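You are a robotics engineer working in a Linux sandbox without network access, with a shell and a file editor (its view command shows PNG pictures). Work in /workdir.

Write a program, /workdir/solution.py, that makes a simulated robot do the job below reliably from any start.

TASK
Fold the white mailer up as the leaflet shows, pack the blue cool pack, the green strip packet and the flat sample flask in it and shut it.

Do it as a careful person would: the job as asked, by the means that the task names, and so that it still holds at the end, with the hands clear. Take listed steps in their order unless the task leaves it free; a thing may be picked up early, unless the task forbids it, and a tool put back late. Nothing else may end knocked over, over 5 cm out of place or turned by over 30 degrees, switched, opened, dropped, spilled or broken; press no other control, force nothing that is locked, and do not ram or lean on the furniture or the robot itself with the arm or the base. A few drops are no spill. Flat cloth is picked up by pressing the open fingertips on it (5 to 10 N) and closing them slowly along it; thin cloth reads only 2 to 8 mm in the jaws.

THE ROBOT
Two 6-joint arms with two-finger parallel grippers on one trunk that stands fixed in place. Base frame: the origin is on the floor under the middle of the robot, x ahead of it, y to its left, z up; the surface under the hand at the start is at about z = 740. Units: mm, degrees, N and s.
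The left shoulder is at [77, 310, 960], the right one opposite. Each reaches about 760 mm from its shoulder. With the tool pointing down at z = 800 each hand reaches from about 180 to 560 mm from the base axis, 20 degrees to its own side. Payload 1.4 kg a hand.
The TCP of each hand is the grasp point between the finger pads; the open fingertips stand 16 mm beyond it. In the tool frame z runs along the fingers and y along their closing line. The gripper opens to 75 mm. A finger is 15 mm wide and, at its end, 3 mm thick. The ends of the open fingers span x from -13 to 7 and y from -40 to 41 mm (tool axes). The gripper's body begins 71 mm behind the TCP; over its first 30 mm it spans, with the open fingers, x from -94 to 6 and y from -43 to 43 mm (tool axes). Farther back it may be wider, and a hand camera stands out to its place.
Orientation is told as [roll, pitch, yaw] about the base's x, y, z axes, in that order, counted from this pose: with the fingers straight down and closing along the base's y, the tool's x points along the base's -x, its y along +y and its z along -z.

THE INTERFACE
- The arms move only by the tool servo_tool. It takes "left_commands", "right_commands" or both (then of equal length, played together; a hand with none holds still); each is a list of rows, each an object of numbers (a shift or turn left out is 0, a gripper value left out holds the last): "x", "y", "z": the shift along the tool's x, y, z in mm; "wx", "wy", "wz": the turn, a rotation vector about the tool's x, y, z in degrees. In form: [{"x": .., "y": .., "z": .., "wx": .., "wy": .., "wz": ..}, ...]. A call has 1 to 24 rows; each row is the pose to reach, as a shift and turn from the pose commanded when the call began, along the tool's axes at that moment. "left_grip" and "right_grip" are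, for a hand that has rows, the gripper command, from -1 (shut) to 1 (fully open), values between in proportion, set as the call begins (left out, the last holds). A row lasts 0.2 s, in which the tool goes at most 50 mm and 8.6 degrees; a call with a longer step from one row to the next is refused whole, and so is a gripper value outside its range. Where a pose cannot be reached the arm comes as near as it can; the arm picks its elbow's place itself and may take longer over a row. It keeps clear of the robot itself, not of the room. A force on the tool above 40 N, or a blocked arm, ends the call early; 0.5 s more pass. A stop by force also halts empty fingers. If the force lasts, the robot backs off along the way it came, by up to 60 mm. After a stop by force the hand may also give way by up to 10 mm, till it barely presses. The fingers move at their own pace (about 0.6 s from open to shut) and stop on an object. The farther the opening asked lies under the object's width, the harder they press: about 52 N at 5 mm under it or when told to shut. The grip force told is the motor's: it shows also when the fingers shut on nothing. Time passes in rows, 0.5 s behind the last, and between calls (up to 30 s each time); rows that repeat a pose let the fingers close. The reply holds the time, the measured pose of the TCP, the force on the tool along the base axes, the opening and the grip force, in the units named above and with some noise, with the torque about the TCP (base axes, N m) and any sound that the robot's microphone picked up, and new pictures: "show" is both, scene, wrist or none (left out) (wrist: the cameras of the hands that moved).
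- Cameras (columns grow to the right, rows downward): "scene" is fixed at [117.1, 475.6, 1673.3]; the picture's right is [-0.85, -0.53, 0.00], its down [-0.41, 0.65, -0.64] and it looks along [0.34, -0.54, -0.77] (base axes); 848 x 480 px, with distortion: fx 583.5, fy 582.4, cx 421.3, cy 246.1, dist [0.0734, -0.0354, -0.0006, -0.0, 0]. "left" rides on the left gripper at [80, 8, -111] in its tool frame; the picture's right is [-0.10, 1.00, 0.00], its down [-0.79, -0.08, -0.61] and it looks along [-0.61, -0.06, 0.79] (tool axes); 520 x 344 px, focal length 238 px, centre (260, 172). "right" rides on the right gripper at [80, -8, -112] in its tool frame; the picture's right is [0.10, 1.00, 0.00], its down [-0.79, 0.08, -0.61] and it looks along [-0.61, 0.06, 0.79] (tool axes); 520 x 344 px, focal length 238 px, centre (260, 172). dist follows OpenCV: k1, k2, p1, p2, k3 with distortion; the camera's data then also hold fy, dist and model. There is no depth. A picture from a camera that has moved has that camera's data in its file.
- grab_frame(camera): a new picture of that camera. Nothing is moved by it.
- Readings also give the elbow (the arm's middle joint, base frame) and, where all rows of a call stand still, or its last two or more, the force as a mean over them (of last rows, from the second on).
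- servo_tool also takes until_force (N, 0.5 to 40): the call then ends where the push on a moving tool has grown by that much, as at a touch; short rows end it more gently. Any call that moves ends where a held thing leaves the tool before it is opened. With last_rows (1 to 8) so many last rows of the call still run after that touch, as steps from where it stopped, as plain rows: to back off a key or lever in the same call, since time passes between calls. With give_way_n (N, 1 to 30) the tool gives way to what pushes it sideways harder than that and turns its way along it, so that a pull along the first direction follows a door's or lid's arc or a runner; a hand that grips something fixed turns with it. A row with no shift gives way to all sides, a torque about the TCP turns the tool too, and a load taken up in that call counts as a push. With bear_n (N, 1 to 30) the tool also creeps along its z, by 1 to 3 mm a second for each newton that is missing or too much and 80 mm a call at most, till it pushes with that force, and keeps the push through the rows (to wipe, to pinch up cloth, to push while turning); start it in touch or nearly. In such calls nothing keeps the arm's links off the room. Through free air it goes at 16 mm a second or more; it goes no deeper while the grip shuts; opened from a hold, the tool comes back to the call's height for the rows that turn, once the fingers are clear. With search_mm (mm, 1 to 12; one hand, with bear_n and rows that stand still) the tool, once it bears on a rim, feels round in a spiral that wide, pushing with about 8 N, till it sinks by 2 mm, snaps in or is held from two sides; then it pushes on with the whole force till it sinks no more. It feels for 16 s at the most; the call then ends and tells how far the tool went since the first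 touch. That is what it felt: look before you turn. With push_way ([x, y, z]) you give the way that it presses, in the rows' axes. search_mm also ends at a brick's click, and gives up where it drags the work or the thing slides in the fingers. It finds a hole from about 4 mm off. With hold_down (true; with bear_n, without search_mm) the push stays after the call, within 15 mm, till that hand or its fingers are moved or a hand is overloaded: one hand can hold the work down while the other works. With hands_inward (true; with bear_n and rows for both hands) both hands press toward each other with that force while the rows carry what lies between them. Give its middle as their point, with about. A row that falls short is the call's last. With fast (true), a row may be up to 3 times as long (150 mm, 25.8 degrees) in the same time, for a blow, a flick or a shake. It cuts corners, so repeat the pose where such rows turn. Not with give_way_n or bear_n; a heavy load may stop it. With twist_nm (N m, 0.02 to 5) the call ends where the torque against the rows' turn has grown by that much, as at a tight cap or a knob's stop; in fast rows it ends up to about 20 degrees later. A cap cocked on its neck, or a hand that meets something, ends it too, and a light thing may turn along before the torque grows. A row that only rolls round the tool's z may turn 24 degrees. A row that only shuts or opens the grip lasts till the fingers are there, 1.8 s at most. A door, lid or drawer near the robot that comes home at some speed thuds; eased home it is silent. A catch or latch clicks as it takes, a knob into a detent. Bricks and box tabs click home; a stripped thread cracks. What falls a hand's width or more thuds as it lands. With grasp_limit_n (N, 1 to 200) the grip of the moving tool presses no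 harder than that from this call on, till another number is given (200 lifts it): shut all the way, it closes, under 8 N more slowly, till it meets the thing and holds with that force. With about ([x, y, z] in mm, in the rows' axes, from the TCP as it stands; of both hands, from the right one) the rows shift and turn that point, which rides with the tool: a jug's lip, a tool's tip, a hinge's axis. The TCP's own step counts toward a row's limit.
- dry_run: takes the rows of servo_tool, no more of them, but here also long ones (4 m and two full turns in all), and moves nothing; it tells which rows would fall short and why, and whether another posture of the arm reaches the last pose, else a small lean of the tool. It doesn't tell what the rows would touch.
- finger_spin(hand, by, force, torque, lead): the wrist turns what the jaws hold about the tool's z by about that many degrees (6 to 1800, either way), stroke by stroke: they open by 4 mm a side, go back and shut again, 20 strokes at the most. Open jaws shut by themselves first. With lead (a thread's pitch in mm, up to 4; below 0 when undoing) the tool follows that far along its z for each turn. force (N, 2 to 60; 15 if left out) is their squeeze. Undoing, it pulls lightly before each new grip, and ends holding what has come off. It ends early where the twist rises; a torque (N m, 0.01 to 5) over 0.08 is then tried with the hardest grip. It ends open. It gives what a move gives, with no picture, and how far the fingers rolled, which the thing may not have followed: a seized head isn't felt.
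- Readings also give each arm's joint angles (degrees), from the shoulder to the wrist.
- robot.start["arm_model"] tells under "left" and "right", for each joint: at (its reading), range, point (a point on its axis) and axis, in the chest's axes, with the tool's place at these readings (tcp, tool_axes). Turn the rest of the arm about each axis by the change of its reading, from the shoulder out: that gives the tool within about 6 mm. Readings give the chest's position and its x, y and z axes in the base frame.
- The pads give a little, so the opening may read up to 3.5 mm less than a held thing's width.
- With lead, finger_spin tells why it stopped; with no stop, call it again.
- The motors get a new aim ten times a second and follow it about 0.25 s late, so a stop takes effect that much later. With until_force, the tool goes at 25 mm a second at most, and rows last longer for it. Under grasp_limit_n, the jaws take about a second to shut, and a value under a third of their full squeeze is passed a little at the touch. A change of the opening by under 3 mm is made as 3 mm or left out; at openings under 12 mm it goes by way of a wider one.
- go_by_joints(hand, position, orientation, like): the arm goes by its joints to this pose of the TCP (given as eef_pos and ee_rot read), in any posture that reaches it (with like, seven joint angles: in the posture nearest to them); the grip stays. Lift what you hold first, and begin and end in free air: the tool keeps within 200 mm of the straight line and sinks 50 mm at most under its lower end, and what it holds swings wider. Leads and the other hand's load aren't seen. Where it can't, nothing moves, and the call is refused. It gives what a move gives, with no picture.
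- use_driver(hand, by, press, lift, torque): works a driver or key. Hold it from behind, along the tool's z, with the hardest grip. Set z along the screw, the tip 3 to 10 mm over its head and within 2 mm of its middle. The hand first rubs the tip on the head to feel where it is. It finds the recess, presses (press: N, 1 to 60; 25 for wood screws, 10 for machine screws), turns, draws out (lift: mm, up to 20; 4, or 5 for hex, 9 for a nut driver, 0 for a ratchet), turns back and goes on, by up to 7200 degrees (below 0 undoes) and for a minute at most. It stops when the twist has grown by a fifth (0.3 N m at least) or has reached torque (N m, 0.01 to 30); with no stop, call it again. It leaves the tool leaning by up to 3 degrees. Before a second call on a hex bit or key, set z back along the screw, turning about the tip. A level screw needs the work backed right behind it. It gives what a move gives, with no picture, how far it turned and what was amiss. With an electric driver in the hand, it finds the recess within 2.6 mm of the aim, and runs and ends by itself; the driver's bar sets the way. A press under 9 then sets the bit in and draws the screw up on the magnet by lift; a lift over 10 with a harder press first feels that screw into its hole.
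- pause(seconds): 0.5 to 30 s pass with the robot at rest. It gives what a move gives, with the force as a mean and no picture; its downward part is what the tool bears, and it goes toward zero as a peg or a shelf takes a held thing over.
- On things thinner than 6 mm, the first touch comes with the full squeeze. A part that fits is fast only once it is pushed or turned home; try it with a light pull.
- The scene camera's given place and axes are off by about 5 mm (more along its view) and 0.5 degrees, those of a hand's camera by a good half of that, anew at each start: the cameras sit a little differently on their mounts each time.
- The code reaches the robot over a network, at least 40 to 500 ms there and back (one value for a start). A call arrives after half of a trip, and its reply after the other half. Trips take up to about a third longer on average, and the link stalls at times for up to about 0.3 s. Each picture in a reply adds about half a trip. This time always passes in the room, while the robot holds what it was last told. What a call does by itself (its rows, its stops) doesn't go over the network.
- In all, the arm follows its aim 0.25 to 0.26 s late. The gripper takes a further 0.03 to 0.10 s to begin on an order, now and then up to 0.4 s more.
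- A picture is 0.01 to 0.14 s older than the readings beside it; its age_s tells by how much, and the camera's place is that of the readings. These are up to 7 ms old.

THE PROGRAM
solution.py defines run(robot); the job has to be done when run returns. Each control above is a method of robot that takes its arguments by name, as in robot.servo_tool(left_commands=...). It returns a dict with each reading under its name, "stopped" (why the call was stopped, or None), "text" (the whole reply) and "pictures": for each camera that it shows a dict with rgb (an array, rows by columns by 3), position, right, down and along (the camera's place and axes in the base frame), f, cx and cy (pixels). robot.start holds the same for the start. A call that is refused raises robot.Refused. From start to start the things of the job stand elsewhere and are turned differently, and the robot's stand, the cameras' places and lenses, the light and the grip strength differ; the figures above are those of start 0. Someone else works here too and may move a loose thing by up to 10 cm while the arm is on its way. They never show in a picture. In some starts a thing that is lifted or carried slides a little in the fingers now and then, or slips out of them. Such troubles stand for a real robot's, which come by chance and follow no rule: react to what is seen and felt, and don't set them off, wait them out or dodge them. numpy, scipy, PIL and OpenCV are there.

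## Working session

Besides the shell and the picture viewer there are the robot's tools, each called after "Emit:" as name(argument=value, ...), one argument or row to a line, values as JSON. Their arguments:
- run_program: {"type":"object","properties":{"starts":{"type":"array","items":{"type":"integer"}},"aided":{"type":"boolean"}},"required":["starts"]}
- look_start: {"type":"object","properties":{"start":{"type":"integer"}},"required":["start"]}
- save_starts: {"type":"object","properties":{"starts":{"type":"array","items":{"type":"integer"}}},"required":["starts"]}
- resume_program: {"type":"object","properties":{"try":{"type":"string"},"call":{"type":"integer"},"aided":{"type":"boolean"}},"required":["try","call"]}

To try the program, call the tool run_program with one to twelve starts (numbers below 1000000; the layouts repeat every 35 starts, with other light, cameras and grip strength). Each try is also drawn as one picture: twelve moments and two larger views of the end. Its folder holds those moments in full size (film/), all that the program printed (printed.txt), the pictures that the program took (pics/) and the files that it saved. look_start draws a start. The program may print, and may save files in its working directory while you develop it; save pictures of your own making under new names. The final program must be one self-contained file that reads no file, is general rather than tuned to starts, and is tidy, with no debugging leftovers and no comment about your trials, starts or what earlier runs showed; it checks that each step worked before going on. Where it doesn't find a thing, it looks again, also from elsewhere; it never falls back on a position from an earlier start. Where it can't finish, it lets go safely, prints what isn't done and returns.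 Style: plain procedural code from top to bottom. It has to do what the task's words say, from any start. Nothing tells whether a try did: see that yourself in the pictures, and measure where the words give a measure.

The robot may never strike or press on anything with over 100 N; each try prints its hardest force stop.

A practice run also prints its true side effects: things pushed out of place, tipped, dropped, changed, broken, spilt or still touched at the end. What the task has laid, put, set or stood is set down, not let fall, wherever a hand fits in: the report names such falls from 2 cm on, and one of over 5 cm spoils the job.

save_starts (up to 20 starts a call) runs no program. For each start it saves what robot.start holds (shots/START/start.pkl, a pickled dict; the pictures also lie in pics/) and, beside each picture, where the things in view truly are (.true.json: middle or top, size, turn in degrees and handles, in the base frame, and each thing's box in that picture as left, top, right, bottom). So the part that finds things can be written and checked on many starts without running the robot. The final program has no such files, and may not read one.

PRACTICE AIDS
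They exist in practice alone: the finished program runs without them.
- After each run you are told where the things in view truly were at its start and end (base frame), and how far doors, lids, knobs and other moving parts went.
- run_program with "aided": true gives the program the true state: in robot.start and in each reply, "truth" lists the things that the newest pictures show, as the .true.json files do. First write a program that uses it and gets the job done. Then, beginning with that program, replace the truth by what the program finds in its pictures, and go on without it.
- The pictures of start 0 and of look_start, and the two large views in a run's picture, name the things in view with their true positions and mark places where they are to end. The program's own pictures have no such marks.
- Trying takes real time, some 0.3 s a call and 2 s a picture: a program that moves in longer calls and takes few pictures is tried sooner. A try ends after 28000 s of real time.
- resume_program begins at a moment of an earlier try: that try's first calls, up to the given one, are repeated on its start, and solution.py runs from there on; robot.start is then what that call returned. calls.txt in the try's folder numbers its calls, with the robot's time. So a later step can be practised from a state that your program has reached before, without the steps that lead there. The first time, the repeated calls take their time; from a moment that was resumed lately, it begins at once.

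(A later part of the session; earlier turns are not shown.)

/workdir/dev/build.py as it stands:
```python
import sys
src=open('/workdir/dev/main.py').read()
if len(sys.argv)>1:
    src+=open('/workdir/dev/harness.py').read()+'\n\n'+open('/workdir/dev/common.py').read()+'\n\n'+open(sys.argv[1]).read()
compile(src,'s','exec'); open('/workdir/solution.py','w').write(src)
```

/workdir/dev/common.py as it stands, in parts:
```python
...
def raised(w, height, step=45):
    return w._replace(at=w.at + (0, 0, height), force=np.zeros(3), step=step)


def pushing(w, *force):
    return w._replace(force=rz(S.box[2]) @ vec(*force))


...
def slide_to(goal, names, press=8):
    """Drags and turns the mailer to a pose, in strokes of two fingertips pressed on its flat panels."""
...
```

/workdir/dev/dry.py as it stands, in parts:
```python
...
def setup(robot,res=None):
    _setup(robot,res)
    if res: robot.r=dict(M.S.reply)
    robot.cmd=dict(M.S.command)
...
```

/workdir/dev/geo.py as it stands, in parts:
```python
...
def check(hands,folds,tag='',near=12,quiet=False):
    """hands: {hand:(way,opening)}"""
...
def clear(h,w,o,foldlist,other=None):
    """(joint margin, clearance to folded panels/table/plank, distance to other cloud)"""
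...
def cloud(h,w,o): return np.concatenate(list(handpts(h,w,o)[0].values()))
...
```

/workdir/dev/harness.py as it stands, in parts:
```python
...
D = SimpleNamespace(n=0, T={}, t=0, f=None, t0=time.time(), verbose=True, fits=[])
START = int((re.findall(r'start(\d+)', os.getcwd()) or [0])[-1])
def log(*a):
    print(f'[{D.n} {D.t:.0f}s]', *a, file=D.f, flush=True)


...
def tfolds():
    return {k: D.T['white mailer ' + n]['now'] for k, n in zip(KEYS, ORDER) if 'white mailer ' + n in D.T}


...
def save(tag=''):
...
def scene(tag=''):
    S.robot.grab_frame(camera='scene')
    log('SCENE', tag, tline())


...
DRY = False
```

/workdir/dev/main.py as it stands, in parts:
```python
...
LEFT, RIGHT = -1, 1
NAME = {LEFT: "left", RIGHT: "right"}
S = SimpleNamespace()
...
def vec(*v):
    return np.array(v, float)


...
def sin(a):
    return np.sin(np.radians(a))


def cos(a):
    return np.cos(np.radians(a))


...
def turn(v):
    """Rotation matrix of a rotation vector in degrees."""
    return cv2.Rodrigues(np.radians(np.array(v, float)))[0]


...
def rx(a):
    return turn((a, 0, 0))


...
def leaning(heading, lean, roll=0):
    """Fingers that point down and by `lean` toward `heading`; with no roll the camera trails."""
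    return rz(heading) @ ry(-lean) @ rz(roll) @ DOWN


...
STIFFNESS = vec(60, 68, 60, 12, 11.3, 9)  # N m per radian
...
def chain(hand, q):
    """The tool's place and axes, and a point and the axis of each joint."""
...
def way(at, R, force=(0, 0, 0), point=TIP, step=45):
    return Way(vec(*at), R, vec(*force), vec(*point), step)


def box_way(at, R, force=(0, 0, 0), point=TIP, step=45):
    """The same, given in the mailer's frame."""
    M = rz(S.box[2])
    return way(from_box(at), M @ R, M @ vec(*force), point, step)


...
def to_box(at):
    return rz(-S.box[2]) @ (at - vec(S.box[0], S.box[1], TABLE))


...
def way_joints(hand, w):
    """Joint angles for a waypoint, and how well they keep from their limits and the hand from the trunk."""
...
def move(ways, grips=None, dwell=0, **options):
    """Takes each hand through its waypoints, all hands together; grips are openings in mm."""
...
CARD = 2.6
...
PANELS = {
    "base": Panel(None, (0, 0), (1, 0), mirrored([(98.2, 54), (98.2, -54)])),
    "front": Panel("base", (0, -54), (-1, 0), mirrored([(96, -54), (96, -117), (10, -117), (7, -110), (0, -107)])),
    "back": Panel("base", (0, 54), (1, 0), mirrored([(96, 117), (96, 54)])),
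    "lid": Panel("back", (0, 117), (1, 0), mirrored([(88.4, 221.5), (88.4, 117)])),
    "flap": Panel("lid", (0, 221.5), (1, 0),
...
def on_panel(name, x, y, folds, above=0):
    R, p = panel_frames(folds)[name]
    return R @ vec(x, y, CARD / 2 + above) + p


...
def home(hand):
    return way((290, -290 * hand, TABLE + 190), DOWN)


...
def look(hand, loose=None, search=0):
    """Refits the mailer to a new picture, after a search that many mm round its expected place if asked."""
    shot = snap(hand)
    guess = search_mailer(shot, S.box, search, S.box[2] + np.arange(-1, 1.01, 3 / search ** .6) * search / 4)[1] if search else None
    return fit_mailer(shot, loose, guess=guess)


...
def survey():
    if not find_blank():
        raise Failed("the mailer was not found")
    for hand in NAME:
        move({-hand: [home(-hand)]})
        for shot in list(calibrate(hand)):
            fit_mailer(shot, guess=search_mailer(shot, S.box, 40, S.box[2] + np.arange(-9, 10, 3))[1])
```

View /workdir/start0/pics/000_scene.png

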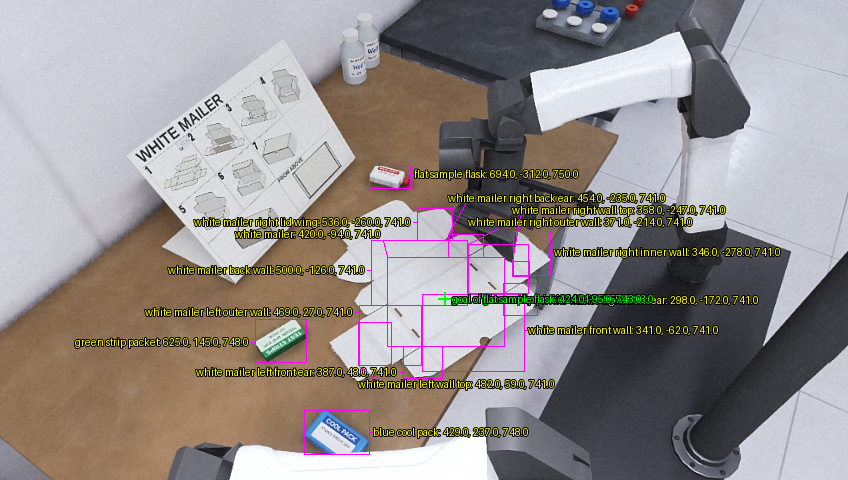

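```bash
cd /workdir/dev; cat > g1.py <<'E'
from geo import *
for box in ((415,5,-42),(350,5,-42),(430,0,-30)):
  S.box=vec(*box); print(box)
  hold=box_way((-20,-15,CARD),leaning(90,45,90))
  A=leaning(-70,6,90)
  check({RIGHT:(hold,0),LEFT:(box_way((-114,203,0),A),20)},{}, 's1')
  for t,r,x,hd,ln in ((3,190,-72,0,50),(20,190,-70,0,50),(45,190,-68,0,50),(70,185,-60,-10,45),(90,150,-50,-25,40),(110,110,-40,-30,35),(125,80,-30,-30,30)):
    f={'back':t,'lid':8*(t>5)}
    at=on_panel('lid',x,54+r,f,-6); at[2]=max(at[2],0)
    check({RIGHT:(hold,0),LEFT:(box_way(at,leaning(hd,ln,90)),0)},f,f't{t}',near=15)
  f={'back':83}
  for hd,ln,rl in ((0,35,0),(-20,30,0),(0,30,90),(0,30,-90)):
    hold=box_way((-25,0,CARD),leaning(hd,ln,rl)); print(hd,ln,rl)
    for t,ln2 in ((0,6),(30,6),(20,45),(90,45),(125,45)):
        f['front']=t
        check({LEFT:(hold,0),RIGHT:(box_way(on_panel('front',25,-112,f,-3),leaning(90,ln2,90)),0)},f,f'  t{t}',near=15)
  break
E
python g1.py
```

```text
(415, 5, -42)
s1 | R m=29 | L m=37 | hands=206
t3 | R m=29 | L m=52 f+/flap=0 f-/flap=0 | hands=184
t20 | R m=29 | L m=53 f+/flap=0 f-/flap=0 | hands=183
t45 | R m=29 | L m=52 f+/flap=0 f-/flap=0 | hands=167
t70 | R m=29 | L m=56 f+/lid=15 f+/flap=0 f-/flap=0 | hands=141
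t90 | R m=29 | L m=58 f+/lid=0 f+/flap=6 f-/lid=0 f-/flap=4 | hands=102
t110 | R m=29 | L m=62 f+/lid=0 f-/lid=0 | hands=51
t125 | R m=29 wrist/flap=1 | L m=67 f+/back=15 f+/lid=0 f-/lid=0 | hands=29
0 35 0
  t0 | L m=54 | R m=21 | hands=9
  t30 | L m=54 | R m=21 f+/front=0 f-/front=0 | hands=7
  t20 | L m=54 | R m=17 f+/front=0 f-/front=0 | hands=90
  t90 | L m=54 body/front=10 | R m=22 f+/front=2 f-/front=0 | hands=35
  t125 | L m=54 f-/front=0 body/front=7 | R m=23 f+/front=2 f-/front=1 | hands=4
-20 30 0
  t0 | L m=62 body/back=5 body/lid=2 cam/Lwing=10 | R m=21 | hands=11
  t30 | L m=62 body/back=5 body/lid=2 cam/Lwing=10 | R m=21 f+/front=0 f-/front=0 | hands=18
  t20 | L m=62 body/back=5 body/lid=2 cam/Lwing=10 | R m=17 f+/front=0 f-/front=0 | hands=80
  t90 | L m=62 body/back=5 body/lid=2 cam/Lwing=10 | R m=22 f+/front=2 f-/front=0 | hands=29
  t125 | L m=62 f+/front=12 f-/front=3 body/front=11 body/back=5 body/lid=2 cam/Lwing=10 | R m=23 f+/front=2 f-/front=1 | hands=2
0 30 90
  t0 | L m=37 f+/back=0 f+/lid=0 f+/Lbackear=12 f+/Lwing=10 f-/back=0 f-/lid=0 body/back=0 body/lid=0 body/flap=13 body/Lbackear=0 body/Lwing=0 wrist/lid=0 wrist/flap=0 wrist/Lwing=2 | R m=21 | hands=1
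  t30 | L m=37 f+/back=0 f+/lid=0 f+/Lbackear=12 f+/Lwing=10 f-/back=0 f-/lid=0 body/back=0 body/lid=0 body/flap=13 body/Lbackear=0 body/Lwing=0 wrist/lid=0 wrist/flap=0 wrist/Lwing=2 | R m=21 f+/front=0 f-/front=0 | hands=4
  t20 | L m=37 f+/back=0 f+/lid=0 f+/Lbackear=12 f+/Lwing=10 f-/back=0 f-/lid=0 body/back=0 body/lid=0 body/flap=13 body/Lbackear=0 body/Lwing=0 wrist/lid=0 wrist/flap=0 wrist/Lwing=2 | R m=17 f+/front=0 f-/front=0 | hands=32
  t90 | L m=37 f+/back=0 f+/lid=0 f+/Lbackear=12 f+/Lwing=10 f-/back=0 f-/lid=0 body/back=0 body/lid=0 body/flap=13 body/Lbackear=0 body/Lwing=0 wrist/lid=0 wrist/flap=0 wrist/Lwing=2 | R m=22 f+/front=2 f-/front=0 | hands=2
  t125 | L m=37 f+/front=10 f+/back=0 f+/lid=0 f+/Lbackear=12 f+/Lwing=10 f-/front=10 f-/back=0 f-/lid=0 body/front=9 body/back=0 body/lid=0 body/flap=13 body/Lfrontear=10 body/Lbackear=0 body/Lwing=0 wrist/lid=0 wrist/flap=0 wrist/Lwing=2 | R m=23 f+/front=2 f-/front=1 | hands=3
0 30 -90
  t0 | L m=32 cam/lid=0 cam/Lwing=0 | R m=21 | hands=1
  t30 | L m=32 cam/lid=0 cam/Lwing=0 | R m=21 f+/front=0 f-/front=0 | hands=1
  t20 | L m=32 cam/lid=0 cam/Lwing=0 | R m=17 f+/front=0 f-/front=0 | hands=38
  t90 | L m=32 f+/front=0 f-/front=0 f-/Lfrontear=12 body/front=2 body/Lfrontear=2 cam/lid=0 cam/Lwing=0 | R m=22 f+/front=2 f-/front=0 | hands=1
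  t125 | L m=32 f+/front=0 f-/front=0 f-/Lfrontear=13 body/front=0 body/Lfrontear=0 cam/lid=0 cam/Lwing=0 | R m=23 f+/front=2 f-/front=1 | hands=0
```

```bash
cd /workdir/dev; cat > g2.py <<'E'
from geo import *
import itertools
S.box=vec(415,5,-42)
print('front stage 1, flat')
for hd,ln,rl,y in ((-40,30,0,-25),(-60,30,0,-25),(-70,25,0,-25),(-70,30,-60,-25),(-70,30,60,-25)):
  hold=box_way((0,y,CARD),leaning(hd,ln,rl))
  for r2 in (90,-90):
    check({LEFT:(hold,0),RIGHT:(box_way(on_panel('front',30,-117,{'front':40}),leaning(90,6,r2),point=(0,0,16)),20)},{'front':40},f'{hd,ln,rl,r2}',near=10)
print('front stage 2')
res=[]
for hd,ln,rl,x in itertools.product((-10,0,10),(25,35,45),(-15,0,15),(-45,)):
  hold=box_way((x,5,CARD),leaning(hd,ln,rl))
  m,c,_=clear(LEFT,hold,0,[{'back':85,'front':t} for t in (90,)])
  res.append((c,m,hd,ln,rl))
print(sorted(res)[::-1][:8])
hold=box_way((-50,5,CARD),leaning(0,35,0)); C=cloud(LEFT,hold,0)
for hd,ln,rl in itertools.product((90,105,120),(45,),(90,-90)):
    print(hd,ln,rl,[np.round(clear(RIGHT,box_way(on_panel('front',20,-105,{'front':t},-3),leaning(hd,ln,rl)),0,[{'back':85,'front':t,'skip':['front']}],C)) for t in (20,90,125,150)])
print('back holder with front at rest')
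for fr in (12,25):
  for ln in (30,40):
    for t in (115,125):
      check({RIGHT:(box_way((-20,-12,CARD),leaning(90,ln,90)),0)},{'front':fr,'back':t},f'{fr} {ln} {t}')
E
python g2.py
```

```text
front stage 1, flat
(-40, 30, 0, 90) | L m=68 | R m=20 f+/front=9 f-/front=6 | hands=1
(-40, 30, 0, -90) | L m=68 | R m=49 f+/front=6 f-/front=9 | hands=5
(-60, 30, 0, 90) | L m=56 | R m=20 f+/front=9 f-/front=6 | hands=1
(-60, 30, 0, -90) | L m=56 | R m=49 f+/front=6 f-/front=9 | hands=8
(-70, 25, 0, 90) | L m=46 | R m=20 f+/front=9 f-/front=6 | hands=1
(-70, 25, 0, -90) | L m=46 | R m=49 f+/front=6 f-/front=9 | hands=3
(-70, 30, -60, 90) | L m=-17 q=[  35   44  101   28   61 -135] | R m=20 f+/front=9 f-/front=6 | hands=2
(-70, 30, -60, -90) | L m=-17 q=[  35   44  101   28   61 -135] | R m=49 f+/front=6 f-/front=9 | hands=43
(-70, 30, 60, 90) | L m=33 | R m=20 f+/front=9 f-/front=6 | hands=38
(-70, 30, 60, -90) | L m=33 | R m=49 f+/front=6 f-/front=9 | hands=34
front stage 2
[(np.float64(10.499036339741112), np.float64(60.742514835475916), 0, 25, 0), (np.float64(10.315946928585051), np.float64(60.172017078618424), 0, 25, -15), (np.float64(9.816475979549052), np.float64(48.65118798321822), 0, 35, 0), (np.float64(9.786820768190719), np.float64(60.96043043499192), 10, 25, -15), (np.float64(9.783398751859364), np.float64(48.14397123429268), 0, 35, -15), (np.float64(9.080819329678118), np.float64(37.936952511269794), 0, 45, -15), (np.float64(8.981202990825341), np.float64(38.37044859487287), 0, 45, 0), (np.float64(6.445399159301841), np.float64(60.857510620838255), 10, 25, 0)]
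90 45 90 [array([18., 39., 88.]), array([23., 65., 42.]), array([23., 68., 13.]), array([24., 53.,  2.])]
90 45 -90 [array([ 26.,  39., 100.]), array([35., 48., 59.]), array([42., 51., 41.]), array([43., 50., 34.])]
105 45 90 [array([ 4., 39., 98.]), array([ 6., 66., 55.]), array([ 7., 67., 26.]), array([ 8., 53.,  9.])]
105 45 -90 [array([ 35.,  30., 103.]), array([44., 35., 64.]), array([51., 41., 48.]), array([55., 39., 40.])]
120 45 90 [array([-17.,   0.,   0.]), array([-13.,   0.,   0.]), array([-11.,   0.,   0.]), array([-11.,   0.,   0.])]
120 45 -90 [array([ 46.,  18., 102.]), array([50., 21., 68.]), array([51., 26., 55.]), array([52., 29., 46.])]
back holder with front at rest
12 30 115 | R m=29 wrist/flap=1
12 30 125 | R m=29 body/lid=0 body/flap=5 body/Lwing=0 wrist/flap=0
12 40 115 | R m=29
12 40 125 | R m=29 wrist/flap=0
25 30 115 | R m=29 wrist/flap=1
25 30 125 | R m=29 body/lid=0 body/flap=5 body/Lwing=0 wrist/flap=0
25 40 115 | R m=29 body/front=11 body/Lfrontear=11
25 40 125 | R m=29 body/front=11 body/Lfrontear=11 wrist/flap=0
```

```bash
cd /workdir/dev
cat > x4.py <<'E'
def pad_of(R, heading, opening):
    """The tip of the finger whose pad faces a heading."""
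    return vec(0, -opening / 2 * np.sign(R[:, 1] @ (cos(heading), sin(heading), 0)), 16)


def prise(hand, name, x, y, heading, roll, hold, top, along, across):
    R, axis = leaning(heading, 10, roll), vec(*PANELS[name].axis, 0)
    pad, inward = pad_of(R, heading, 30), vec(cos(heading), sin(heading), 0)
    land = box_way(vec(x, y, 0) - 14 * inward, R, point=pad, step=12)
    lift = lambda t, n, p: box_way(on_panel(name, x, y, {name: t}) - (0, 0, 2), R, turn(axis * t) @ (inward * n + (0, 0, p)), pad, step=25)
    move({-hand: [raised(hold, 60, 70), raised(hold, 12)], hand: [raised(land, 60, 70), raised(land, 12)]}, {-hand: 0, hand: 30})
    move({-hand: [pushing(hold, *(-inward * along * .3 + (0, 0, -14)))], hand: [pushing(land, 0, 0, -3)]})
    move({hand: [lift(0, along, -2)]})
    move({hand: [lift(t, along, across * min(1, t / 14)) for t in np.linspace(0, top, 5)[1:]]})
    move({hand: [lift(top * .8, 0, 0), raised(lift(top * .8, 0, 0), 40)], -hand: [raised(hold, 0), raised(hold, 60)]})


def run(robot):
    setup(robot)
    D.verbose = False
    survey()
    S.edge = 230
    move({h: [home(h)] for h in NAME})
    slide_to(vec(415, 5, -42), list(PANELS))
    if DRY: S.box = vec(415, 5, -42)
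    save('slid')
    D.verbose = True
    Nf, Nb, rs = [(11, 8, (185, 150, 110, 80)), (14, 10, (185, 150, 110, 80)), (11, 9, (190, 190, 190, 190)), (14, 9, (150, 100, 70, 50))][START // 35 % 4]
    log(Nf, Nb, rs)
    prise(RIGHT, 'front', 30, -117, 90, -90, box_way((10, -25, CARD), leaning(-70, 30, 60), step=12), 35, Nf, 4.5)
    save('front1')
    hold = box_way((-30, -10, CARD), leaning(90, 42, 90), step=12)
    prise(LEFT, 'back', -114, 203, -70, 90, hold, 33, Nb, 1.9)
    S.folds.update(front=10, back=3)
    move({LEFT: [box_way((-150, 235, 90), leaning(0, 30, 90))]}, {LEFT: 0})
    look(LEFT, {'back': 3, 'lid': 3, 'front': 10})
    scene()
    save('back1')
    if not DRY and tfolds()['back'] + tfolds()['lid'] * .7 < 2: return

    def sweep(t):
        T = (3, 45, 70, 90, 110, 125, 155)
        r = np.interp(t, T, (190, 190, *rs, 55))
        x = np.interp(t, T, (-72, -66, -60, -50, -40, -30, -30))
        R = leaning(np.interp(t, T, (0, 0, -10, -25, -30, -30, -30)), np.interp(t, T, (50, 50, 45, 40, 35, 30, 30)), 90)
        at = on_panel('back', x, 54 + r, {'back': t}, -6)
        at[2] = max(at[2], 0)
        return box_way(at, R, rx(t) @ vec(0, 0, np.interp(t, (3, 15, 150), (0, 290, 400)) / r), step=30)
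    land = box_way((-105, 244, 0), sweep(3).R if False else leaning(0, 50, 90), step=12)
    move({RIGHT: [raised(hold, 12)], LEFT: [raised(land, 50), raised(land, 12)]})
    move({RIGHT: [pushing(hold, 0, 0, -13)], LEFT: [pushing(land, 0, 0, -2)]})
    move({LEFT: [pushing(sweep(3), 1, 0, -1)._replace(step=15)]})
    for ts in ((10, 20, 30, 45), (58, 70, 80, 90), (100, 110, 120)):
        move({LEFT: [sweep(t) for t in ts]})
    scene()
    move({LEFT: [pushing(sweep(122), 0, -2, -5)]})
    move({RIGHT: [raised(hold, 0), box_way((-30, -100, 75), leaning(90, 50, 90)), box_way((0, -200, 90), leaning(90, 30, 90))]})
    for ts in ((130, 140), (150,), (158,)):
        move({LEFT: [pushing(sweep(t), 0, -1, -6.5) for t in ts]})
    scene()
    move({LEFT: [pushing(sweep(t), 0, 0, -3) for t in (140, 120)] + [raised(sweep(t), 0) for t in (100, 80)] + [box_way((-200, 120, 200), leaning(0, 30, 90))]})
    scene()
    save('back2')
E
python build.py x4.py && python dry.py; cat /tmp/dry_start27/log.txt | tail -5
```

```text
call 6 {'left': (5, 5, array([ 42.,  -0., 141.,   4.,  91.,   1.]))} gap (999,)
call 28 {} gap (1, 2, 'body')
call 29 {} gap (1, 2, 'wrist')
call 30 {} gap (2, 1, 'body')
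call 46 {'right': (2, 7, array([ 42., -18., 160.,   7.,  87., -95.]))} gap (25, 1, 'cam')
sim time 69.80000000000001 calls 52
[49 67s] L aim[-30   5  27] tip[-30   5  27] F[ 1 -1  0] w0 | 
[50 67s] SCENE  
[51 70s] L aim[-200  120  200] tip[-200  120  200] F[ 1 -1  0] w0 | 
[52 70s] SCENE  
[52 70s] SAVE back2 real 6s 
```

```bash
cd /workdir/dev; cat >> geo.py <<'E'
def commanded(h,w):
    q=way_joints(h,w)[0]; points,axes=chain(h,q)[2:]
    q=q+np.degrees(np.cross(axes,(w.at-points)/1000)@w.force/STIFFNESS)
    p,R=chain(h,q)[:2]
    return way(p,R,point=(0,0,0))
E
cat > g3.py <<'E'
from geo import *
import itertools
S.box=vec(415,5,-42)
for ln2,rl2 in ((10,-90),(20,-90)):
  R=leaning(90,ln2,rl2); pad=vec(0,-15*np.sign(R[1,1]),16)
  C=np.concatenate([cloud(RIGHT,commanded(RIGHT,box_way(on_panel('front',20,-117,{'front':t}),R,rx(-t)@vec(0,13,p),pad)),30)[::2] for t,p in ((0,-2),(35,4.5))])
  print(to_box(commanded(RIGHT,box_way(on_panel('front',20,-117,{'front':0}),R,vec(0,13,0),pad)).at))
  res=[]
  for hd,ln,rl,x,y in itertools.product((-90,-70,-50,-30),(30,45),(30,60,90,-60),(0,),(-20,)):
    w=commanded(LEFT,box_way((x,y,CARD),leaning(hd,ln,rl),(0,-3,-14)))
    m,c,g=clear(LEFT,w,0,[],C)
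    res.append((round(min(g,m*2)),round(g),round(m),round(c),hd,ln,rl,x,y))
  print(*sorted(res)[::-1][:5],sep='\n')
E
python g3.py
```

```text
[37.  -4.7 79.9]
(76, 76, 55, -31, -30, 45, 90, 0, -20)
(54, 54, 57, -19, -30, 45, 60, 0, -20)
(54, 54, 54, -31, -50, 45, 90, 0, -20)
(49, 49, 56, -15, -30, 45, 30, 0, -20)
(36, 36, 67, -5, -30, 30, 90, 0, -20)
[ 39.  -16.1  89.4]
(86, 86, 55, -31, -30, 45, 90, 0, -20)
(68, 68, 54, -31, -50, 45, 90, 0, -20)
(62, 62, 57, -19, -30, 45, 60, 0, -20)
(56, 56, 56, -15, -30, 45, 30, 0, -20)
(48, 48, 35, -22, -30, 45, -60, 0, -20)
```

```bash
cd /workdir/dev; cat > g3.py <<'E'
from geo import *
import itertools
S.box=vec(415,5,-42)
R=leaning(90,12,-90); pad=vec(0,-15*np.sign(R[1,1]),16)
W=[box_way(on_panel('front',20,-117,{'front':t}),R,rx(-t)@vec(0,13,p),pad) for t,p in ((0,-2),(35,4.5))]
C=np.concatenate([cloud(RIGHT,commanded(RIGHT,w),30)[::2] for w in W]); A=np.concatenate([cloud(RIGHT,w,30)[::2] for w in W])
res=[]
for hd,ln,rl,x,y in itertools.product((-70,-50,-30,-10),(35,45),(30,60,90),(0,),(-20,)):
    w=box_way((x,y,CARD),leaning(hd,ln,rl),(0,-3,-14))
    m,c,g=clear(LEFT,commanded(LEFT,w),0,[],C); m2,c2,g2=clear(LEFT,w,0,[],A)
    res.append((round(min(g,m*2,g2,c2*2)),round(g),round(g2),round(m),round(c2),hd,ln,rl,x,y))
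print(*sorted(res)[::-1][:5],sep='\n')
E
python g3.py
```

```text
(54, 56, 66, 57, 27, -30, 45, 60, 0, -20)
(54, 55, 57, 46, 27, -10, 45, 60, 0, -20)
(52, 78, 55, 55, 26, -30, 45, 90, 0, -20)
(52, 57, 66, 54, 26, -50, 45, 90, 0, -20)
(42, 42, 45, 55, 41, -10, 35, 60, 0, -20)
```

```bash
cd /workdir/dev; sed -i "s/prise(RIGHT, 'front', 30, -117, 90, -90, box_way((10, -25, CARD), leaning(-70, 30, 60), step=12)/prise(RIGHT, 'front', 25, -117, 90, -90, box_way((12, -22, CARD), leaning(-30, 42, 70), step=12)/; s/box_way((-30, -100, 75), leaning(90, 50, 90)), box_way((0, -200, 90), leaning(90, 30, 90))/box_way((-10, -90, 75), leaning(90, 42, 70)), box_way((80, -150, 90), leaning(90, 15, 60))/" x4.py; python build.py x4.py && python dry.py
```

```text
call 6 {'left': (5, 5, array([ 42.,  -0., 141.,   4.,  91.,   1.]))} gap (999,)
sim time 69.80000000000001 calls 52
```

Emit:
run_program(
  starts=[27,62,97,132],
  aided=true,
)

```text
start 27: the program ran to its end; ended at 50 s after 42 calls; force stops 0; side effects: none; picture: runs/020_start27/film.png
truly, at the start (base frame, mm): white mailer middle [361.0, 37.0, 741.0], turned -91.0 degrees; blue cool pack middle [421.0, 439.0, 748.0], turned 39.0 degrees; white mailer inside top [365.0, 37.0, 743.0], turned -91.0 degrees; green strip packet middle [592.0, 240.0, 748.0], turned -155.0 degrees; flat sample flask middle [461.0, -242.0, 750.0], turned 96.0 degrees; white mailer left inner wall middle [364.0, 236.0, 741.0], turned to 0.0 degrees (shut 90.0, open 0.0); white mailer right outer wall middle [359.0, -93.0, 741.0], turned to -0.0 degrees (shut 90.0, open 0.0); white mailer right front ear middle [275.0, -80.0, 741.0], turned to -0.0 degrees (shut 90.0, open 0.0); white mailer right wall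 top middle [359.0, -128.0, 741.0], turned to 0.0 degrees (shut 90.0, open 0.0); white mailer left wall top middle [363.0, 202.0, 741.0], turned to 0.0 degrees (shut 90.0, open 0.0); white mailer right inner wall middle [358.0, -162.0, 741.0], turned to 0.0 degrees (shut 90.0, open 0.0); white mailer left outer wall middle [363.0, 167.0, 741.0], turned to -0.0 degrees (shut 90.0, open 0.0); white mailer right back ear middle [443.0, -83.0, 741.0], turned to 0.0 degrees (shut 90.0, open 0.0); white mailer front wall middle [276.0, 38.0, 741.0], turned to 0.0 degrees (shut 90.0, open 0.0); white mailer left front ear middle [278.0, 157.0, 741.0], turned to -0.0 degrees (shut 90.0, open 0.0); white mailer left back ear middle [447.0, 155.0, 741.0], turned to 0.0 degrees (shut 90.0, open 0.0)
truly, at the end (base frame, mm): white mailer middle [413.0, -2.0, 742.0], turned -44.0 degrees; blue cool pack middle [421.0, 439.0, 748.0], turned 39.0 degrees; white mailer inside top [416.0, 1.0, 743.0], turned -44.0 degrees; green strip packet middle [586.0, 262.0, 748.0], turned 175.0 degrees; flat sample flask middle [491.0, -256.0, 750.0], turned 59.0 degrees; white mailer front wall middle [354.0, -63.0, 742.0], turned to 0.3 degrees (shut 90.0, open 0.0); white mailer left outer wall middle [320.0, 89.0, 742.0], turned to 0.0 degrees (shut 90.0, open 0.0); white mailer left front ear middle [270.0, 21.0, 742.0], turned to 0.0 degrees (shut 90.0, open 0.0); white mailer left lid wing middle [453.0, 196.0, 743.0], turned to 1.3 degrees (shut 90.0, open 0.0); white mailer back wall middle [473.0, 59.0, 742.0], turned to 0.1 degrees (shut 90.0, open 0.0); white mailer left wall top middle [295.0, 113.0, 742.0], turned to -0.0 degrees (shut 90.0, open 0.0); white mailer left back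 ear middle [387.0, 141.0, 742.0], turned to 0.0 degrees (shut 90.0, open 0.0); white mailer left inner wall middle [271.0, 137.0, 742.0], turned to 0.0 degrees (shut 90.0, open 0.0); white mailer tuck flap middle [588.0, 176.0, 743.0], turned to 0.4 degrees (shut 90.0, open 0.0); white mailer lid middle [532.0, 119.0, 742.0], turned to 0.6 degrees (shut 90.0, open 0.0); white mailer right inner wall middle [555.0, -142.0, 742.0], turned to 0.0 degrees (shut 90.0, open 0.0)
truly, parts that move: white mailer left inner wall turns from 90 (shut) to 0 (open) degrees: 0 at the start, 0 to 0 on the way, 0 at the end; white mailer right outer wall turns from 90 (shut) to 0 (open) degrees: -0 at the start, -0 to -0 on the way, 0 at the end; white mailer right front ear turns from 90 (shut) to 0 (open) degrees: -0 at the start, -0 to -0 on the way, 0 at the end; white mailer right wall top turns from 90 (shut) to 0 (open) degrees: 0 at the start, -0.1 to 0 on the way, -0 at the end; white mailer left wall top turns from 90 (shut) to 0 (open) degrees: 0 at the start, 0 to 0 on the way, -0 at the end; white mailer right inner wall turns from 90 (shut) to 0 (open) degrees: 0 at the start, 0 to 0.1 on the way, 0 at the end; white mailer left outer wall turns from 90 (shut) to 0 (open) degrees: -0 at the start, -0 to -0 on the way, 0 at the end; white mailer right back ear turns from 90 (shut) to 0 (open) degrees: 0 at the start, 0 to 0 on the way, 0 at the end

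start 62: the program ran to its end; ended at 56 s after 42 calls; force stops 0; side effects: none; picture: runs/020_start62/film.png
truly, at the start (base frame, mm): white mailer middle [361.0, 37.0, 741.0], turned -91.0 degrees; blue cool pack middle [421.0, 439.0, 748.0], turned 39.0 degrees; white mailer inside top [365.0, 37.0, 743.0], turned -91.0 degrees; green strip packet middle [592.0, 240.0, 748.0], turned -155.0 degrees; flat sample flask middle [461.0, -242.0, 750.0], turned 96.0 degrees; white mailer right front ear middle [275.0, -80.0, 741.0], turned to -0.0 degrees (shut 90.0, open 0.0); white mailer front wall middle [276.0, 38.0, 741.0], turned to 0.0 degrees (shut 90.0, open 0.0); white mailer right outer wall middle [359.0, -93.0, 741.0], turned to -0.0 degrees (shut 90.0, open 0.0); white mailer right wall top middle [359.0, -128.0, 741.0], turned to 0.0 degrees (shut 90.0, open 0.0); white mailer right inner wall middle [358.0, -162.0, 741.0], turned to 0.0 degrees (shut 90.0, open 0.0); white mailer left inner wall middle [364.0, 236.0, 741.0], turned to 0.0 degrees (shut 90.0, open 0.0); white mailer left wall top middle [363.0, 202.0, 741.0], turned to 0.0 degrees (shut 90.0, open 0.0); white mailer left outer wall middle [363.0, 167.0, 741.0], turned to -0.0 degrees (shut 90.0, open 0.0); white mailer left front ear middle [278.0, 157.0, 741.0], turned to -0.0 degrees (shut 90.0, open 0.0); white mailer right back ear middle [443.0, -83.0, 741.0], turned to 0.0 degrees (shut 90.0, open 0.0); white mailer back wall middle [447.0, 36.0, 741.0], turned to -0.0 degrees (shut 90.0, open 0.0)
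truly, at the end (base frame, mm): white mailer middle [411.0, -4.0, 742.0], turned -45.0 degrees; blue cool pack middle [421.0, 439.0, 748.0], turned 39.0 degrees; white mailer inside top [414.0, -2.0, 743.0], turned -45.0 degrees; green strip packet middle [586.0, 260.0, 748.0], turned 177.0 degrees; flat sample flask middle [488.0, -260.0, 750.0], turned 63.0 degrees; white mailer front wall middle [351.0, -65.0, 742.0], turned to 0.1 degrees (shut 90.0, open 0.0); white mailer left outer wall middle [319.0, 87.0, 742.0], turned to 0.0 degrees (shut 90.0, open 0.0); white mailer left lid wing middle [453.0, 194.0, 744.0], turned to 1.1 degrees (shut 90.0, open 0.0); white mailer left front ear middle [267.0, 20.0, 742.0], turned to 0.0 degrees (shut 90.0, open 0.0); white mailer back wall middle [471.0, 56.0, 742.0], turned to -0.0 degrees (shut 90.0, open 0.0); white mailer left wall top middle [294.0, 112.0, 742.0], turned to -0.0 degrees (shut 90.0, open 0.0); white mailer left back ear middle [386.0, 139.0, 742.0], turned to 0.0 degrees (shut 90.0, open 0.0); white mailer right front ear middle [436.0, -148.0, 742.0], turned to 0.2 degrees (shut 90.0, open 0.0); white mailer right outer wall middle [503.0, -96.0, 742.0], turned to 0.0 degrees (shut 90.0, open 0.0); white mailer left inner wall middle [270.0, 136.0, 742.0], turned to 0.0 degrees (shut 90.0, open 0.0); white mailer tuck flap middle [587.0, 172.0, 747.0], turned to 0.2 degrees (shut 90.0, open 0.0)
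truly, parts that move: white mailer right front ear turns from 90 (shut) to 0 (open) degrees: -0 at the start, -0 to 0.2 on the way, 0.2 at the end; white mailer front wall turns from 90 (shut) to 0 (open) degrees: 0 at the start, 0 to 0.1 on the way, 0.1 at the end; white mailer right outer wall turns from 90 (shut) to 0 (open) degrees: -0 at the start, -0 to -0 on the way, 0 at the end; white mailer right wall top turns from 90 (shut) to 0 (open) degrees: 0 at the start, 0 to 0 on the way, -0 at the end; white mailer right inner wall turns from 90 (shut) to 0 (open) degrees: 0 at the start, 0 to 0 on the way, 0 at the end; white mailer left inner wall turns from 90 (shut) to 0 (open) degrees: 0 at the start, 0 to 0 on the way, 0 at the end; white mailer left wall top turns from 90 (shut) to 0 (open) degrees: 0 at the start, 0 to 0 on the way, -0 at the end; white mailer left outer wall turns from 90 (shut) to 0 (open) degrees: -0 at the start, -0 to -0 on the way, 0 at the end

start 97: the program ran to its end; ended at 51 s after 42 calls; force stops 1, the hardest at 40 N; side effects: none; picture: runs/020_start97/film.png
truly, at the start (base frame, mm): white mailer middle [361.0, 37.0, 741.0], turned -91.0 degrees; blue cool pack middle [421.0, 439.0, 748.0], turned 39.0 degrees; white mailer inside top [365.0, 37.0, 743.0], turned -91.0 degrees; green strip packet middle [592.0, 240.0, 748.0], turned -155.0 degrees; flat sample flask middle [461.0, -242.0, 750.0], turned 96.0 degrees; white mailer right front ear middle [275.0, -80.0, 741.0], turned to -0.0 degrees (shut 90.0, open 0.0); white mailer left wall top middle [363.0, 202.0, 741.0], turned to 0.0 degrees (shut 90.0, open 0.0); white mailer left inner wall middle [364.0, 236.0, 741.0], turned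 to 0.0 degrees (shut 90.0, open 0.0); white mailer left outer wall middle [363.0, 167.0, 741.0], turned to -0.0 degrees (shut 90.0, open 0.0); white mailer left front ear middle [278.0, 157.0, 741.0], turned to -0.0 degrees (shut 90.0, open 0.0); white mailer front wall middle [276.0, 38.0, 741.0], turned to 0.0 degrees (shut 90.0, open 0.0); white mailer right outer wall middle [359.0, -93.0, 741.0], turned to -0.0 degrees (shut 90.0, open 0.0); white mailer left back ear middle [447.0, 155.0, 741.0], turned to 0.0 degrees (shut 90.0, open 0.0); white mailer right wall top middle [359.0, -128.0, 741.0], turned to 0.0 degrees (shut 90.0, open 0.0); white mailer right inner wall middle [358.0, -162.0, 741.0], turned to 0.0 degrees (shut 90.0, open 0.0); white mailer right back ear middle [443.0, -83.0, 741.0], turned to 0.0 degrees (shut 90.0, open 0.0)
truly, at the end (base frame, mm): white mailer middle [415.0, 0.0, 742.0], turned -44.0 degrees; blue cool pack middle [421.0, 439.0, 748.0], turned 39.0 degrees; white mailer inside top [418.0, 3.0, 743.0], turned -44.0 degrees; green strip packet middle [587.0, 264.0, 748.0], turned 172.0 degrees; flat sample flask middle [489.0, -257.0, 750.0], turned 63.0 degrees; white mailer left lid wing middle [453.0, 199.0, 744.0], turned to 1.4 degrees (shut 90.0, open 0.0); white mailer back wall middle [474.0, 62.0, 741.0], turned to -0.0 degrees (shut 90.0, open 0.0); white mailer front wall middle [356.0, -61.0, 742.0], turned to 0.3 degrees (shut 90.0, open 0.0); white mailer left back ear middle [388.0, 143.0, 742.0], turned to 0.0 degrees (shut 90.0, open 0.0); white mailer left outer wall middle [321.0, 90.0, 742.0], turned to 0.2 degrees (shut 90.0, open 0.0); white mailer tuck flap middle [588.0, 180.0, 746.0], turned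 to -0.0 degrees (shut 90.0, open 0.0); white mailer lid middle [533.0, 122.0, 743.0], turned to 2.1 degrees (shut 90.0, open 0.0); white mailer left front ear middle [271.0, 22.0, 742.0], turned to 0.0 degrees (shut 90.0, open 0.0); white mailer left wall top middle [296.0, 114.0, 742.0], turned to -0.0 degrees (shut 90.0, open 0.0); white mailer right outer wall middle [509.0, -90.0, 742.0], turned to 0.0 degrees (shut 90.0, open 0.0); white mailer right back ear middle [559.0, -22.0, 742.0], turned to 0.0 degrees (shut 90.0, open 0.0)
truly, parts that move: white mailer right front ear turns from 90 (shut) to 0 (open) degrees: -0 at the start, -0 to 0.2 on the way, 0.2 at the end; white mailer left wall top turns from 90 (shut) to 0 (open) degrees: 0 at the start, 0 to 0 on the way, -0 at the end; white mailer left inner wall turns from 90 (shut) to 0 (open) degrees: 0 at the start, 0 to 0 on the way, 0 at the end; white mailer left outer wall turns from 90 (shut) to 0 (open) degrees: -0 at the start, -0 to 0.2 on the way, 0.2 at the end; white mailer left front ear turns from 90 (shut) to 0 (open) degrees: -0 at the start, -0 to -0 on the way, 0 at the end; white mailer front wall turns from 90 (shut) to 0 (open) degrees: 0 at the start, 0 to 0.3 on the way, 0.3 at the end; white mailer right outer wall turns from 90 (shut) to 0 (open) degrees: -0 at the start, -0 to -0 on the way, 0 at the end; white mailer left back ear turns from 90 (shut) to 0 (open) degrees: 0 at the start, 0 to 0 on the way, 0 at the end

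start 132: the program ran to its end; ended at 52 s after 42 calls; force stops 0; side effects: none; picture: runs/020_start132/film.png
truly, at the start (base frame, mm): white mailer middle [361.0, 37.0, 741.0], turned -91.0 degrees; blue cool pack middle [421.0, 439.0, 748.0], turned 39.0 degrees; white mailer inside top [365.0, 37.0, 743.0], turned -91.0 degrees; green strip packet middle [592.0, 240.0, 748.0], turned -155.0 degrees; flat sample flask middle [461.0, -242.0, 750.0], turned 96.0 degrees; white mailer right front ear middle [275.0, -80.0, 741.0], turned to -0.0 degrees (shut 90.0, open 0.0); white mailer front wall middle [276.0, 38.0, 741.0], turned to 0.0 degrees (shut 90.0, open 0.0); white mailer right outer wall middle [359.0, -93.0, 741.0], turned to -0.0 degrees (shut 90.0, open 0.0); white mailer left inner wall middle [364.0, 236.0, 741.0], turned to 0.0 degrees (shut 90.0, open 0.0); white mailer left wall top middle [363.0, 202.0, 741.0], turned to 0.0 degrees (shut 90.0, open 0.0); white mailer right wall top middle [359.0, -128.0, 741.0], turned to 0.0 degrees (shut 90.0, open 0.0); white mailer left outer wall middle [363.0, 167.0, 741.0], turned to -0.0 degrees (shut 90.0, open 0.0); white mailer left front ear middle [278.0, 157.0, 741.0], turned to -0.0 degrees (shut 90.0, open 0.0); white mailer right inner wall middle [358.0, -162.0, 741.0], turned to 0.0 degrees (shut 90.0, open 0.0); white mailer right back ear middle [443.0, -83.0, 741.0], turned to 0.0 degrees (shut 90.0, open 0.0); white mailer left back ear middle [447.0, 155.0, 741.0], turned to 0.0 degrees (shut 90.0, open 0.0)
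truly, at the end (base frame, mm): white mailer middle [419.0, -5.0, 742.0], turned -43.0 degrees; blue cool pack middle [421.0, 439.0, 748.0], turned 39.0 degrees; white mailer inside top [422.0, -2.0, 743.0], turned -43.0 degrees; green strip packet middle [585.0, 263.0, 748.0], turned 173.0 degrees; white mailer front wall middle [361.0, -67.0, 742.0], turned to 0.2 degrees (shut 90.0, open 0.0); white mailer left outer wall middle [323.0, 84.0, 742.0], turned to 0.1 degrees (shut 90.0, open 0.0); white mailer left lid wing middle [453.0, 195.0, 743.0], turned to 1.4 degrees (shut 90.0, open 0.0); white mailer left front ear middle [275.0, 14.0, 742.0], turned to 0.0 degrees (shut 90.0, open 0.0); white mailer back wall middle [477.0, 58.0, 742.0], turned to -0.0 degrees (shut 90.0, open 0.0); white mailer left wall top middle [298.0, 107.0, 742.0], turned to -0.0 degrees (shut 90.0, open 0.0); white mailer left back ear middle [389.0, 138.0, 742.0], turned to 0.0 degrees (shut 90.0, open 0.0); white mailer right front ear middle [449.0, -147.0, 742.0], turned to 0.0 degrees (shut 90.0, open 0.0); white mailer right outer wall middle [515.0, -93.0, 742.0], turned to 0.0 degrees (shut 90.0, open 0.0); white mailer left inner wall middle [273.0, 130.0, 742.0], turned to 0.0 degrees (shut 90.0, open 0.0); white mailer tuck flap middle [588.0, 179.0, 744.0], turned to 0.4 degrees (shut 90.0, open 0.0); white mailer lid middle [534.0, 120.0, 742.0], turned to 0.9 degrees (shut 90.0, open 0.0)
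truly, parts that move: white mailer right front ear turns from 90 (shut) to 0 (open) degrees: -0 at the start, -0 to -0 on the way, 0 at the end; white mailer front wall turns from 90 (shut) to 0 (open) degrees: 0 at the start, 0 to 0.2 on the way, 0.2 at the end; white mailer right outer wall turns from 90 (shut) to 0 (open) degrees: -0 at the start, -0 to -0 on the way, 0 at the end; white mailer left inner wall turns from 90 (shut) to 0 (open) degrees: 0 at the start, 0 to 0 on the way, 0 at the end; white mailer left wall top turns from 90 (shut) to 0 (open) degrees: 0 at the start, 0 to 0 on the way, -0 at the end; white mailer right wall top turns from 90 (shut) to 0 (open) degrees: 0 at the start, 0 to 0 on the way, -0 at the end; white mailer left outer wall turns from 90 (shut) to 0 (open) degrees: -0 at the start, -0 to 0.1 on the way, 0.1 at the end; white mailer left front ear turns from 90 (shut) to 0 (open) degrees: -0 at the start, -0 to -0 on the way, 0 at the end
```

```bash
cd /workdir/runs; for s in 27 62 97 132; do echo == $s; sed -n '/slid/,$p' 020_start$s/log.txt | cut -c1-190; done
```

```text
== 27
[29 32s] SAVE slid real 65s box 408 -5 -44 
[29 32s] 11 8 (185, 150, 110, 80)
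[30 34s] L aim[ 12 -22  15] tip[ 12 -22  17] F[1 0 1] w0 R aim[  25 -116   15] tip[  24 -116   13] F[0 0 1] w30 | box 408 -5 -44 
[31 36s] L aim[ 12 -22   3] tip[  1 -29   0] F[-3  7 20] w0 R aim[  25 -116    3] tip[  22 -122    1] F[ 1 -2  4] w30 | box 407 -6 -44 
[32 37s] R aim[  25 -102    2] tip[ 39 -18  43] F[-1 -1  1] w30 | box 407 -7 -44 
[33 38s] R aim[ 25 -91  38] tip[37 -7 79] F[-1 -1 -1] w30 | box 407 -7 -44 
[34 39s] L aim[ 12 -22  63] tip[ 12 -25  62] F[ 0 -1 -1] w0 R aim[ 25 -95  71] tip[ 21 -95  70] F[-1  0 -1] w30 | box 407 -8 -44 
[34 39s] SAVE front1 real 80s box 407 -8 -44 
[35 42s] L aim[-114  202   15] tip[-114  205   16] F[ 0 -1  0] w30 R aim[-30 -10  15] tip[-29 -12  15] F[0 0 2] w0 | box 407 -8 -44 
[36 44s] L aim[-114  202    3] tip[-117  203    0] F[0 0 3] w30 R aim[-30 -10   3] tip[-30 -15   0] F[ 0 -7 18] w0 | box 412 -3 -44 
[37 45s] L aim[-109  189    2] tip[-112  189    1] F[-1 10  4] w31 | box 412 -3 -44 
[38 47s] L aim[-109  165   83] tip[-101  133   78] F[3 0 0] w30 | box 413 -3 -44 
[39 48s] L aim[-109  174  108] tip[-111  171  104] F[-1  0  0] w30 R aim[-30 -10  63] tip[-29 -11  60] F[ 0  0 -2] w0 | box 413 -2 -44 
[40 50s] L aim[-150  235   90] tip[-149  236   88] F[ 2  3 -1] w0 | box 413 -2 -44 
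[41 50s] FIT L 66 dbox [-0.1  3.1 -0.1] err [-10.4  10.5   1.5] dtcp [-3.   0.3  0.6] wob [-2.4 -1.8  0.2 -1.1 -0.4 -0.2] back=1/0.1 lid=0/0.6 front=10/0.3
[42 50s] SCENE  box 413 -2 -44 
[42 50s] SAVE back1 real 106s box 413 -2 -44 
== 62
[29 36s] SAVE slid real 71s box 407 -5 -45 
[29 36s] 14 10 (185, 150, 110, 80)
[30 38s] L aim[ 12 -22  15] tip[ 15 -23  16] F[1 0 1] w0 R aim[  25 -116   15] tip[  25 -119   16] F[0 0 0] w30 | box 407 -5 -45 
[31 40s] L aim[ 12 -22   3] tip[  4 -33   0] F[-4  7 21] w0 R aim[  25 -116    3] tip[  24 -124    1] F[ 2 -1  7] w30 | box 405 -9 -45 
[32 42s] R aim[  25 -102    2] tip[44  6 65] F[1 1 0] w30 | box 405 -10 -45 
[33 43s] R aim[ 25 -91  38] tip[40 10 91] F[ 0 -1  0] w30 | box 405 -10 -45 
[34 44s] L aim[ 12 -22  63] tip[ 11 -26  64] F[0 1 0] w0 R aim[ 25 -95  71] tip[ 21 -97  70] F[0 0 0] w30 | box 405 -10 -45 
[34 44s] SAVE front1 real 89s box 405 -10 -45 
[35 48s] L aim[-114  202   15] tip[-112  207   17] F[0 0 1] w30 R aim[-30 -10  15] tip[-30 -10  16] F[0 0 1] w0 | box 405 -10 -45 
[36 50s] L aim[-114  202    3] tip[-115  204    1] F[-1  0  2] w30 R aim[-30 -10   3] tip[-32 -13   1] F[ 1 -7 18] w0 | box 409 -6 -45 
[37 51s] L aim[-109  189    2] tip[-108  185    2] F[-2 11  4] w31 | box 409 -6 -45 
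[38 53s] L aim[-109  165   83] tip[-100  113   78] F[ 1  1 -1] w30 | box 410 -5 -45 Lid=2
[39 54s] L aim[-109  174  108] tip[-111  172  106] F[ 0 -1 -1] w30 R aim[-30 -10  63] tip[-29  -9  63] F[ 0  0 -1] w0 | box 411 -4 -45 Lid=2
[40 56s] L aim[-150  235   90] tip[-151  236   88] F[1 2 0] w0 | box 411 -4 -45 Lid=2
[41 56s] FIT L 68 dbox [ 0.6  1.7 -0.3] err [-8.8 11.5  2.3] dtcp [-1.3  0.5  0.4] wob [-2.1 -0.7  0.2 -1.  -0.5  0.1] back=2/-0.0 lid=0/2.3 front=10/0.1
[42 56s] SCENE  box 411 -4 -45 Lid=2
[42 56s] SAVE back1 real 117s box 411 -4 -45 Lid=2
== 97
[29 32s] SAVE slid real 66s box 408 -5 -44 
[29 32s] 11 9 (190, 190, 190, 190)
[30 35s] L aim[ 12 -22  15] tip[ 11 -23  16] F[ 1 -1  0] w0 R aim[  25 -116   15] tip[  23 -116   16] F[1 1 1] w30 | box 408 -5 -44 
[31 36s] L aim[ 12 -22   3] tip[  0 -29  -1] F[-2  6 19] w0 R aim[  25 -116    3] tip[  21 -122    1] F[ 1 -1  6] w30 | box 408 -5 -44 
[32 37s] R aim[  25 -102    2] tip[ 40 -17  45] F[ 1 -1  0] w30 | box 409 -5 -44 
[33 38s] R aim[ 25 -91  38] tip[38 -5 80] F[ 0 -1  0] w30 | box 409 -5 -44 
[34 40s] L aim[ 12 -22  63] tip[ 11 -24  64] F[ 0 -1 -1] w0 R aim[ 25 -95  71] tip[ 20 -96  70] F[0 0 0] w30 | box 409 -6 -44 
[34 40s] SAVE front1 real 79s box 409 -6 -44 
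[35 43s] L aim[-114  202   15] tip[-113  205   16] F[0 0 1] w30 R aim[-30 -10  15] tip[-30 -12  13] F[0 0 1] w0 | box 409 -6 -44 
[36 45s] L aim[-114  202    3] tip[-116  203    0] F[0 1 4] w30 R aim[-30 -10   3] tip[-33 -13   0] F[ -2 -11  22] w0 | box 414 0 -44 
[37 46s] L aim[-109  189    2] tip[-111  190    0] F[-4 11  2] w31 | box 415 0 -44 
[38 48s] L aim[-109  165   83] tip[-109  157   73] F[-3 -2  0] w30 | box 415 0 -44 Lid=2 STOP stopped in row 5 (right hand): the force on the tool passed its limit at 40 N (t
[39 49s] L aim[-109  174  108] tip[-110  176  105] F[-1  0 -1] w30 R aim[-30 -10  63] tip[-28  24 147] F[ 1  2 -1] w0 | box 415 0 -44 Lid=2
[40 50s] L aim[-150  235   90] tip[-147  239   89] F[ 1  3 -1] w0 | box 415 0 -44 Lid=2
[41 50s] FIT L 67 dbox [-0.5  4.1  0. ] err [-12.1   9.    1.9] dtcp [-4.1  0.2  0.6] wob [-2.6 -2.5  0.2 -1.1 -0.3 -0.3] back=2/-0.0 lid=0/2.1 front=10/0.3
[42 50s] SCENE  box 415 0 -44 Lid=2
[42 50s] SAVE back1 real 105s box 415 0 -44 Lid=2
== 132
[29 33s] SAVE slid real 65s box 415 -6 -42 
[29 33s] 14 9 (150, 100, 70, 50)
[30 36s] L aim[ 12 -22  15] tip[ 11 -22  16] F[0 0 1] w0 R aim[  25 -116   15] tip[  24 -116   16] F[0 1 1] w30 | box 415 -6 -42 
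[31 37s] L aim[ 12 -22   3] tip[  3 -31   0] F[-4  6 19] w0 R aim[  25 -116    3] tip[  21 -122    1] F[1 0 6] w30 | box 414 -9 -43 
[32 38s] R aim[  25 -102    2] tip[44  1 60] F[ 0 -2 -1] w30 | box 414 -9 -43 
[33 40s] R aim[ 25 -91  38] tip[39  6 87] F[ 1  0 -1] w30 | box 414 -9 -43 
[34 41s] L aim[ 12 -22  63] tip[ 10 -26  62] F[-1  0  0] w0 R aim[ 25 -95  71] tip[ 21 -96  71] F[ 0  0 -1] w30 | box 414 -10 -42 
[34 41s] SAVE front1 real 81s box 414 -10 -42 
[35 44s] L aim[-114  202   15] tip[-112  204   16] F[0 0 0] w30 R aim[-30 -10  15] tip[-29 -12  15] F[0 0 0] w0 | box 414 -10 -42 
[36 46s] L aim[-114  202    3] tip[-116  202    0] F[ 0 -1  3] w30 R aim[-30 -10   3] tip[-31 -15   0] F[-1 -8 20] w0 | box 418 -6 -43 
[37 47s] L aim[-109  189    2] tip[-109  185    2] F[-1  9  5] w31 | box 418 -5 -43 
[38 49s] L aim[-109  165   83] tip[-96 125  79] F[ 2 -1  0] w30 | box 419 -5 -43 
[39 50s] L aim[-109  174  108] tip[-112  172  103] F[0 0 0] w30 R aim[-30 -10  63] tip[-29 -11  61] F[ 0  0 -1] w0 | box 419 -5 -43 
[40 52s] L aim[-150  235   90] tip[-150  234   88] F[2 2 0] w0 | box 419 -5 -43 
[41 52s] FIT L 66 dbox [ 0.   2.4 -0.1] err [-8.  11.6  2.5] dtcp [-2.2  0.5  0.4] wob [-1.8 -1.2  0.2 -0.9 -0.4 -0. ] back=1/-0.0 lid=-0/0.9 front=10/0.2
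[42 52s] SCENE  box 419 -5 -43 
[42 52s] SAVE back1 real 105s box 419 -5 -43 
```

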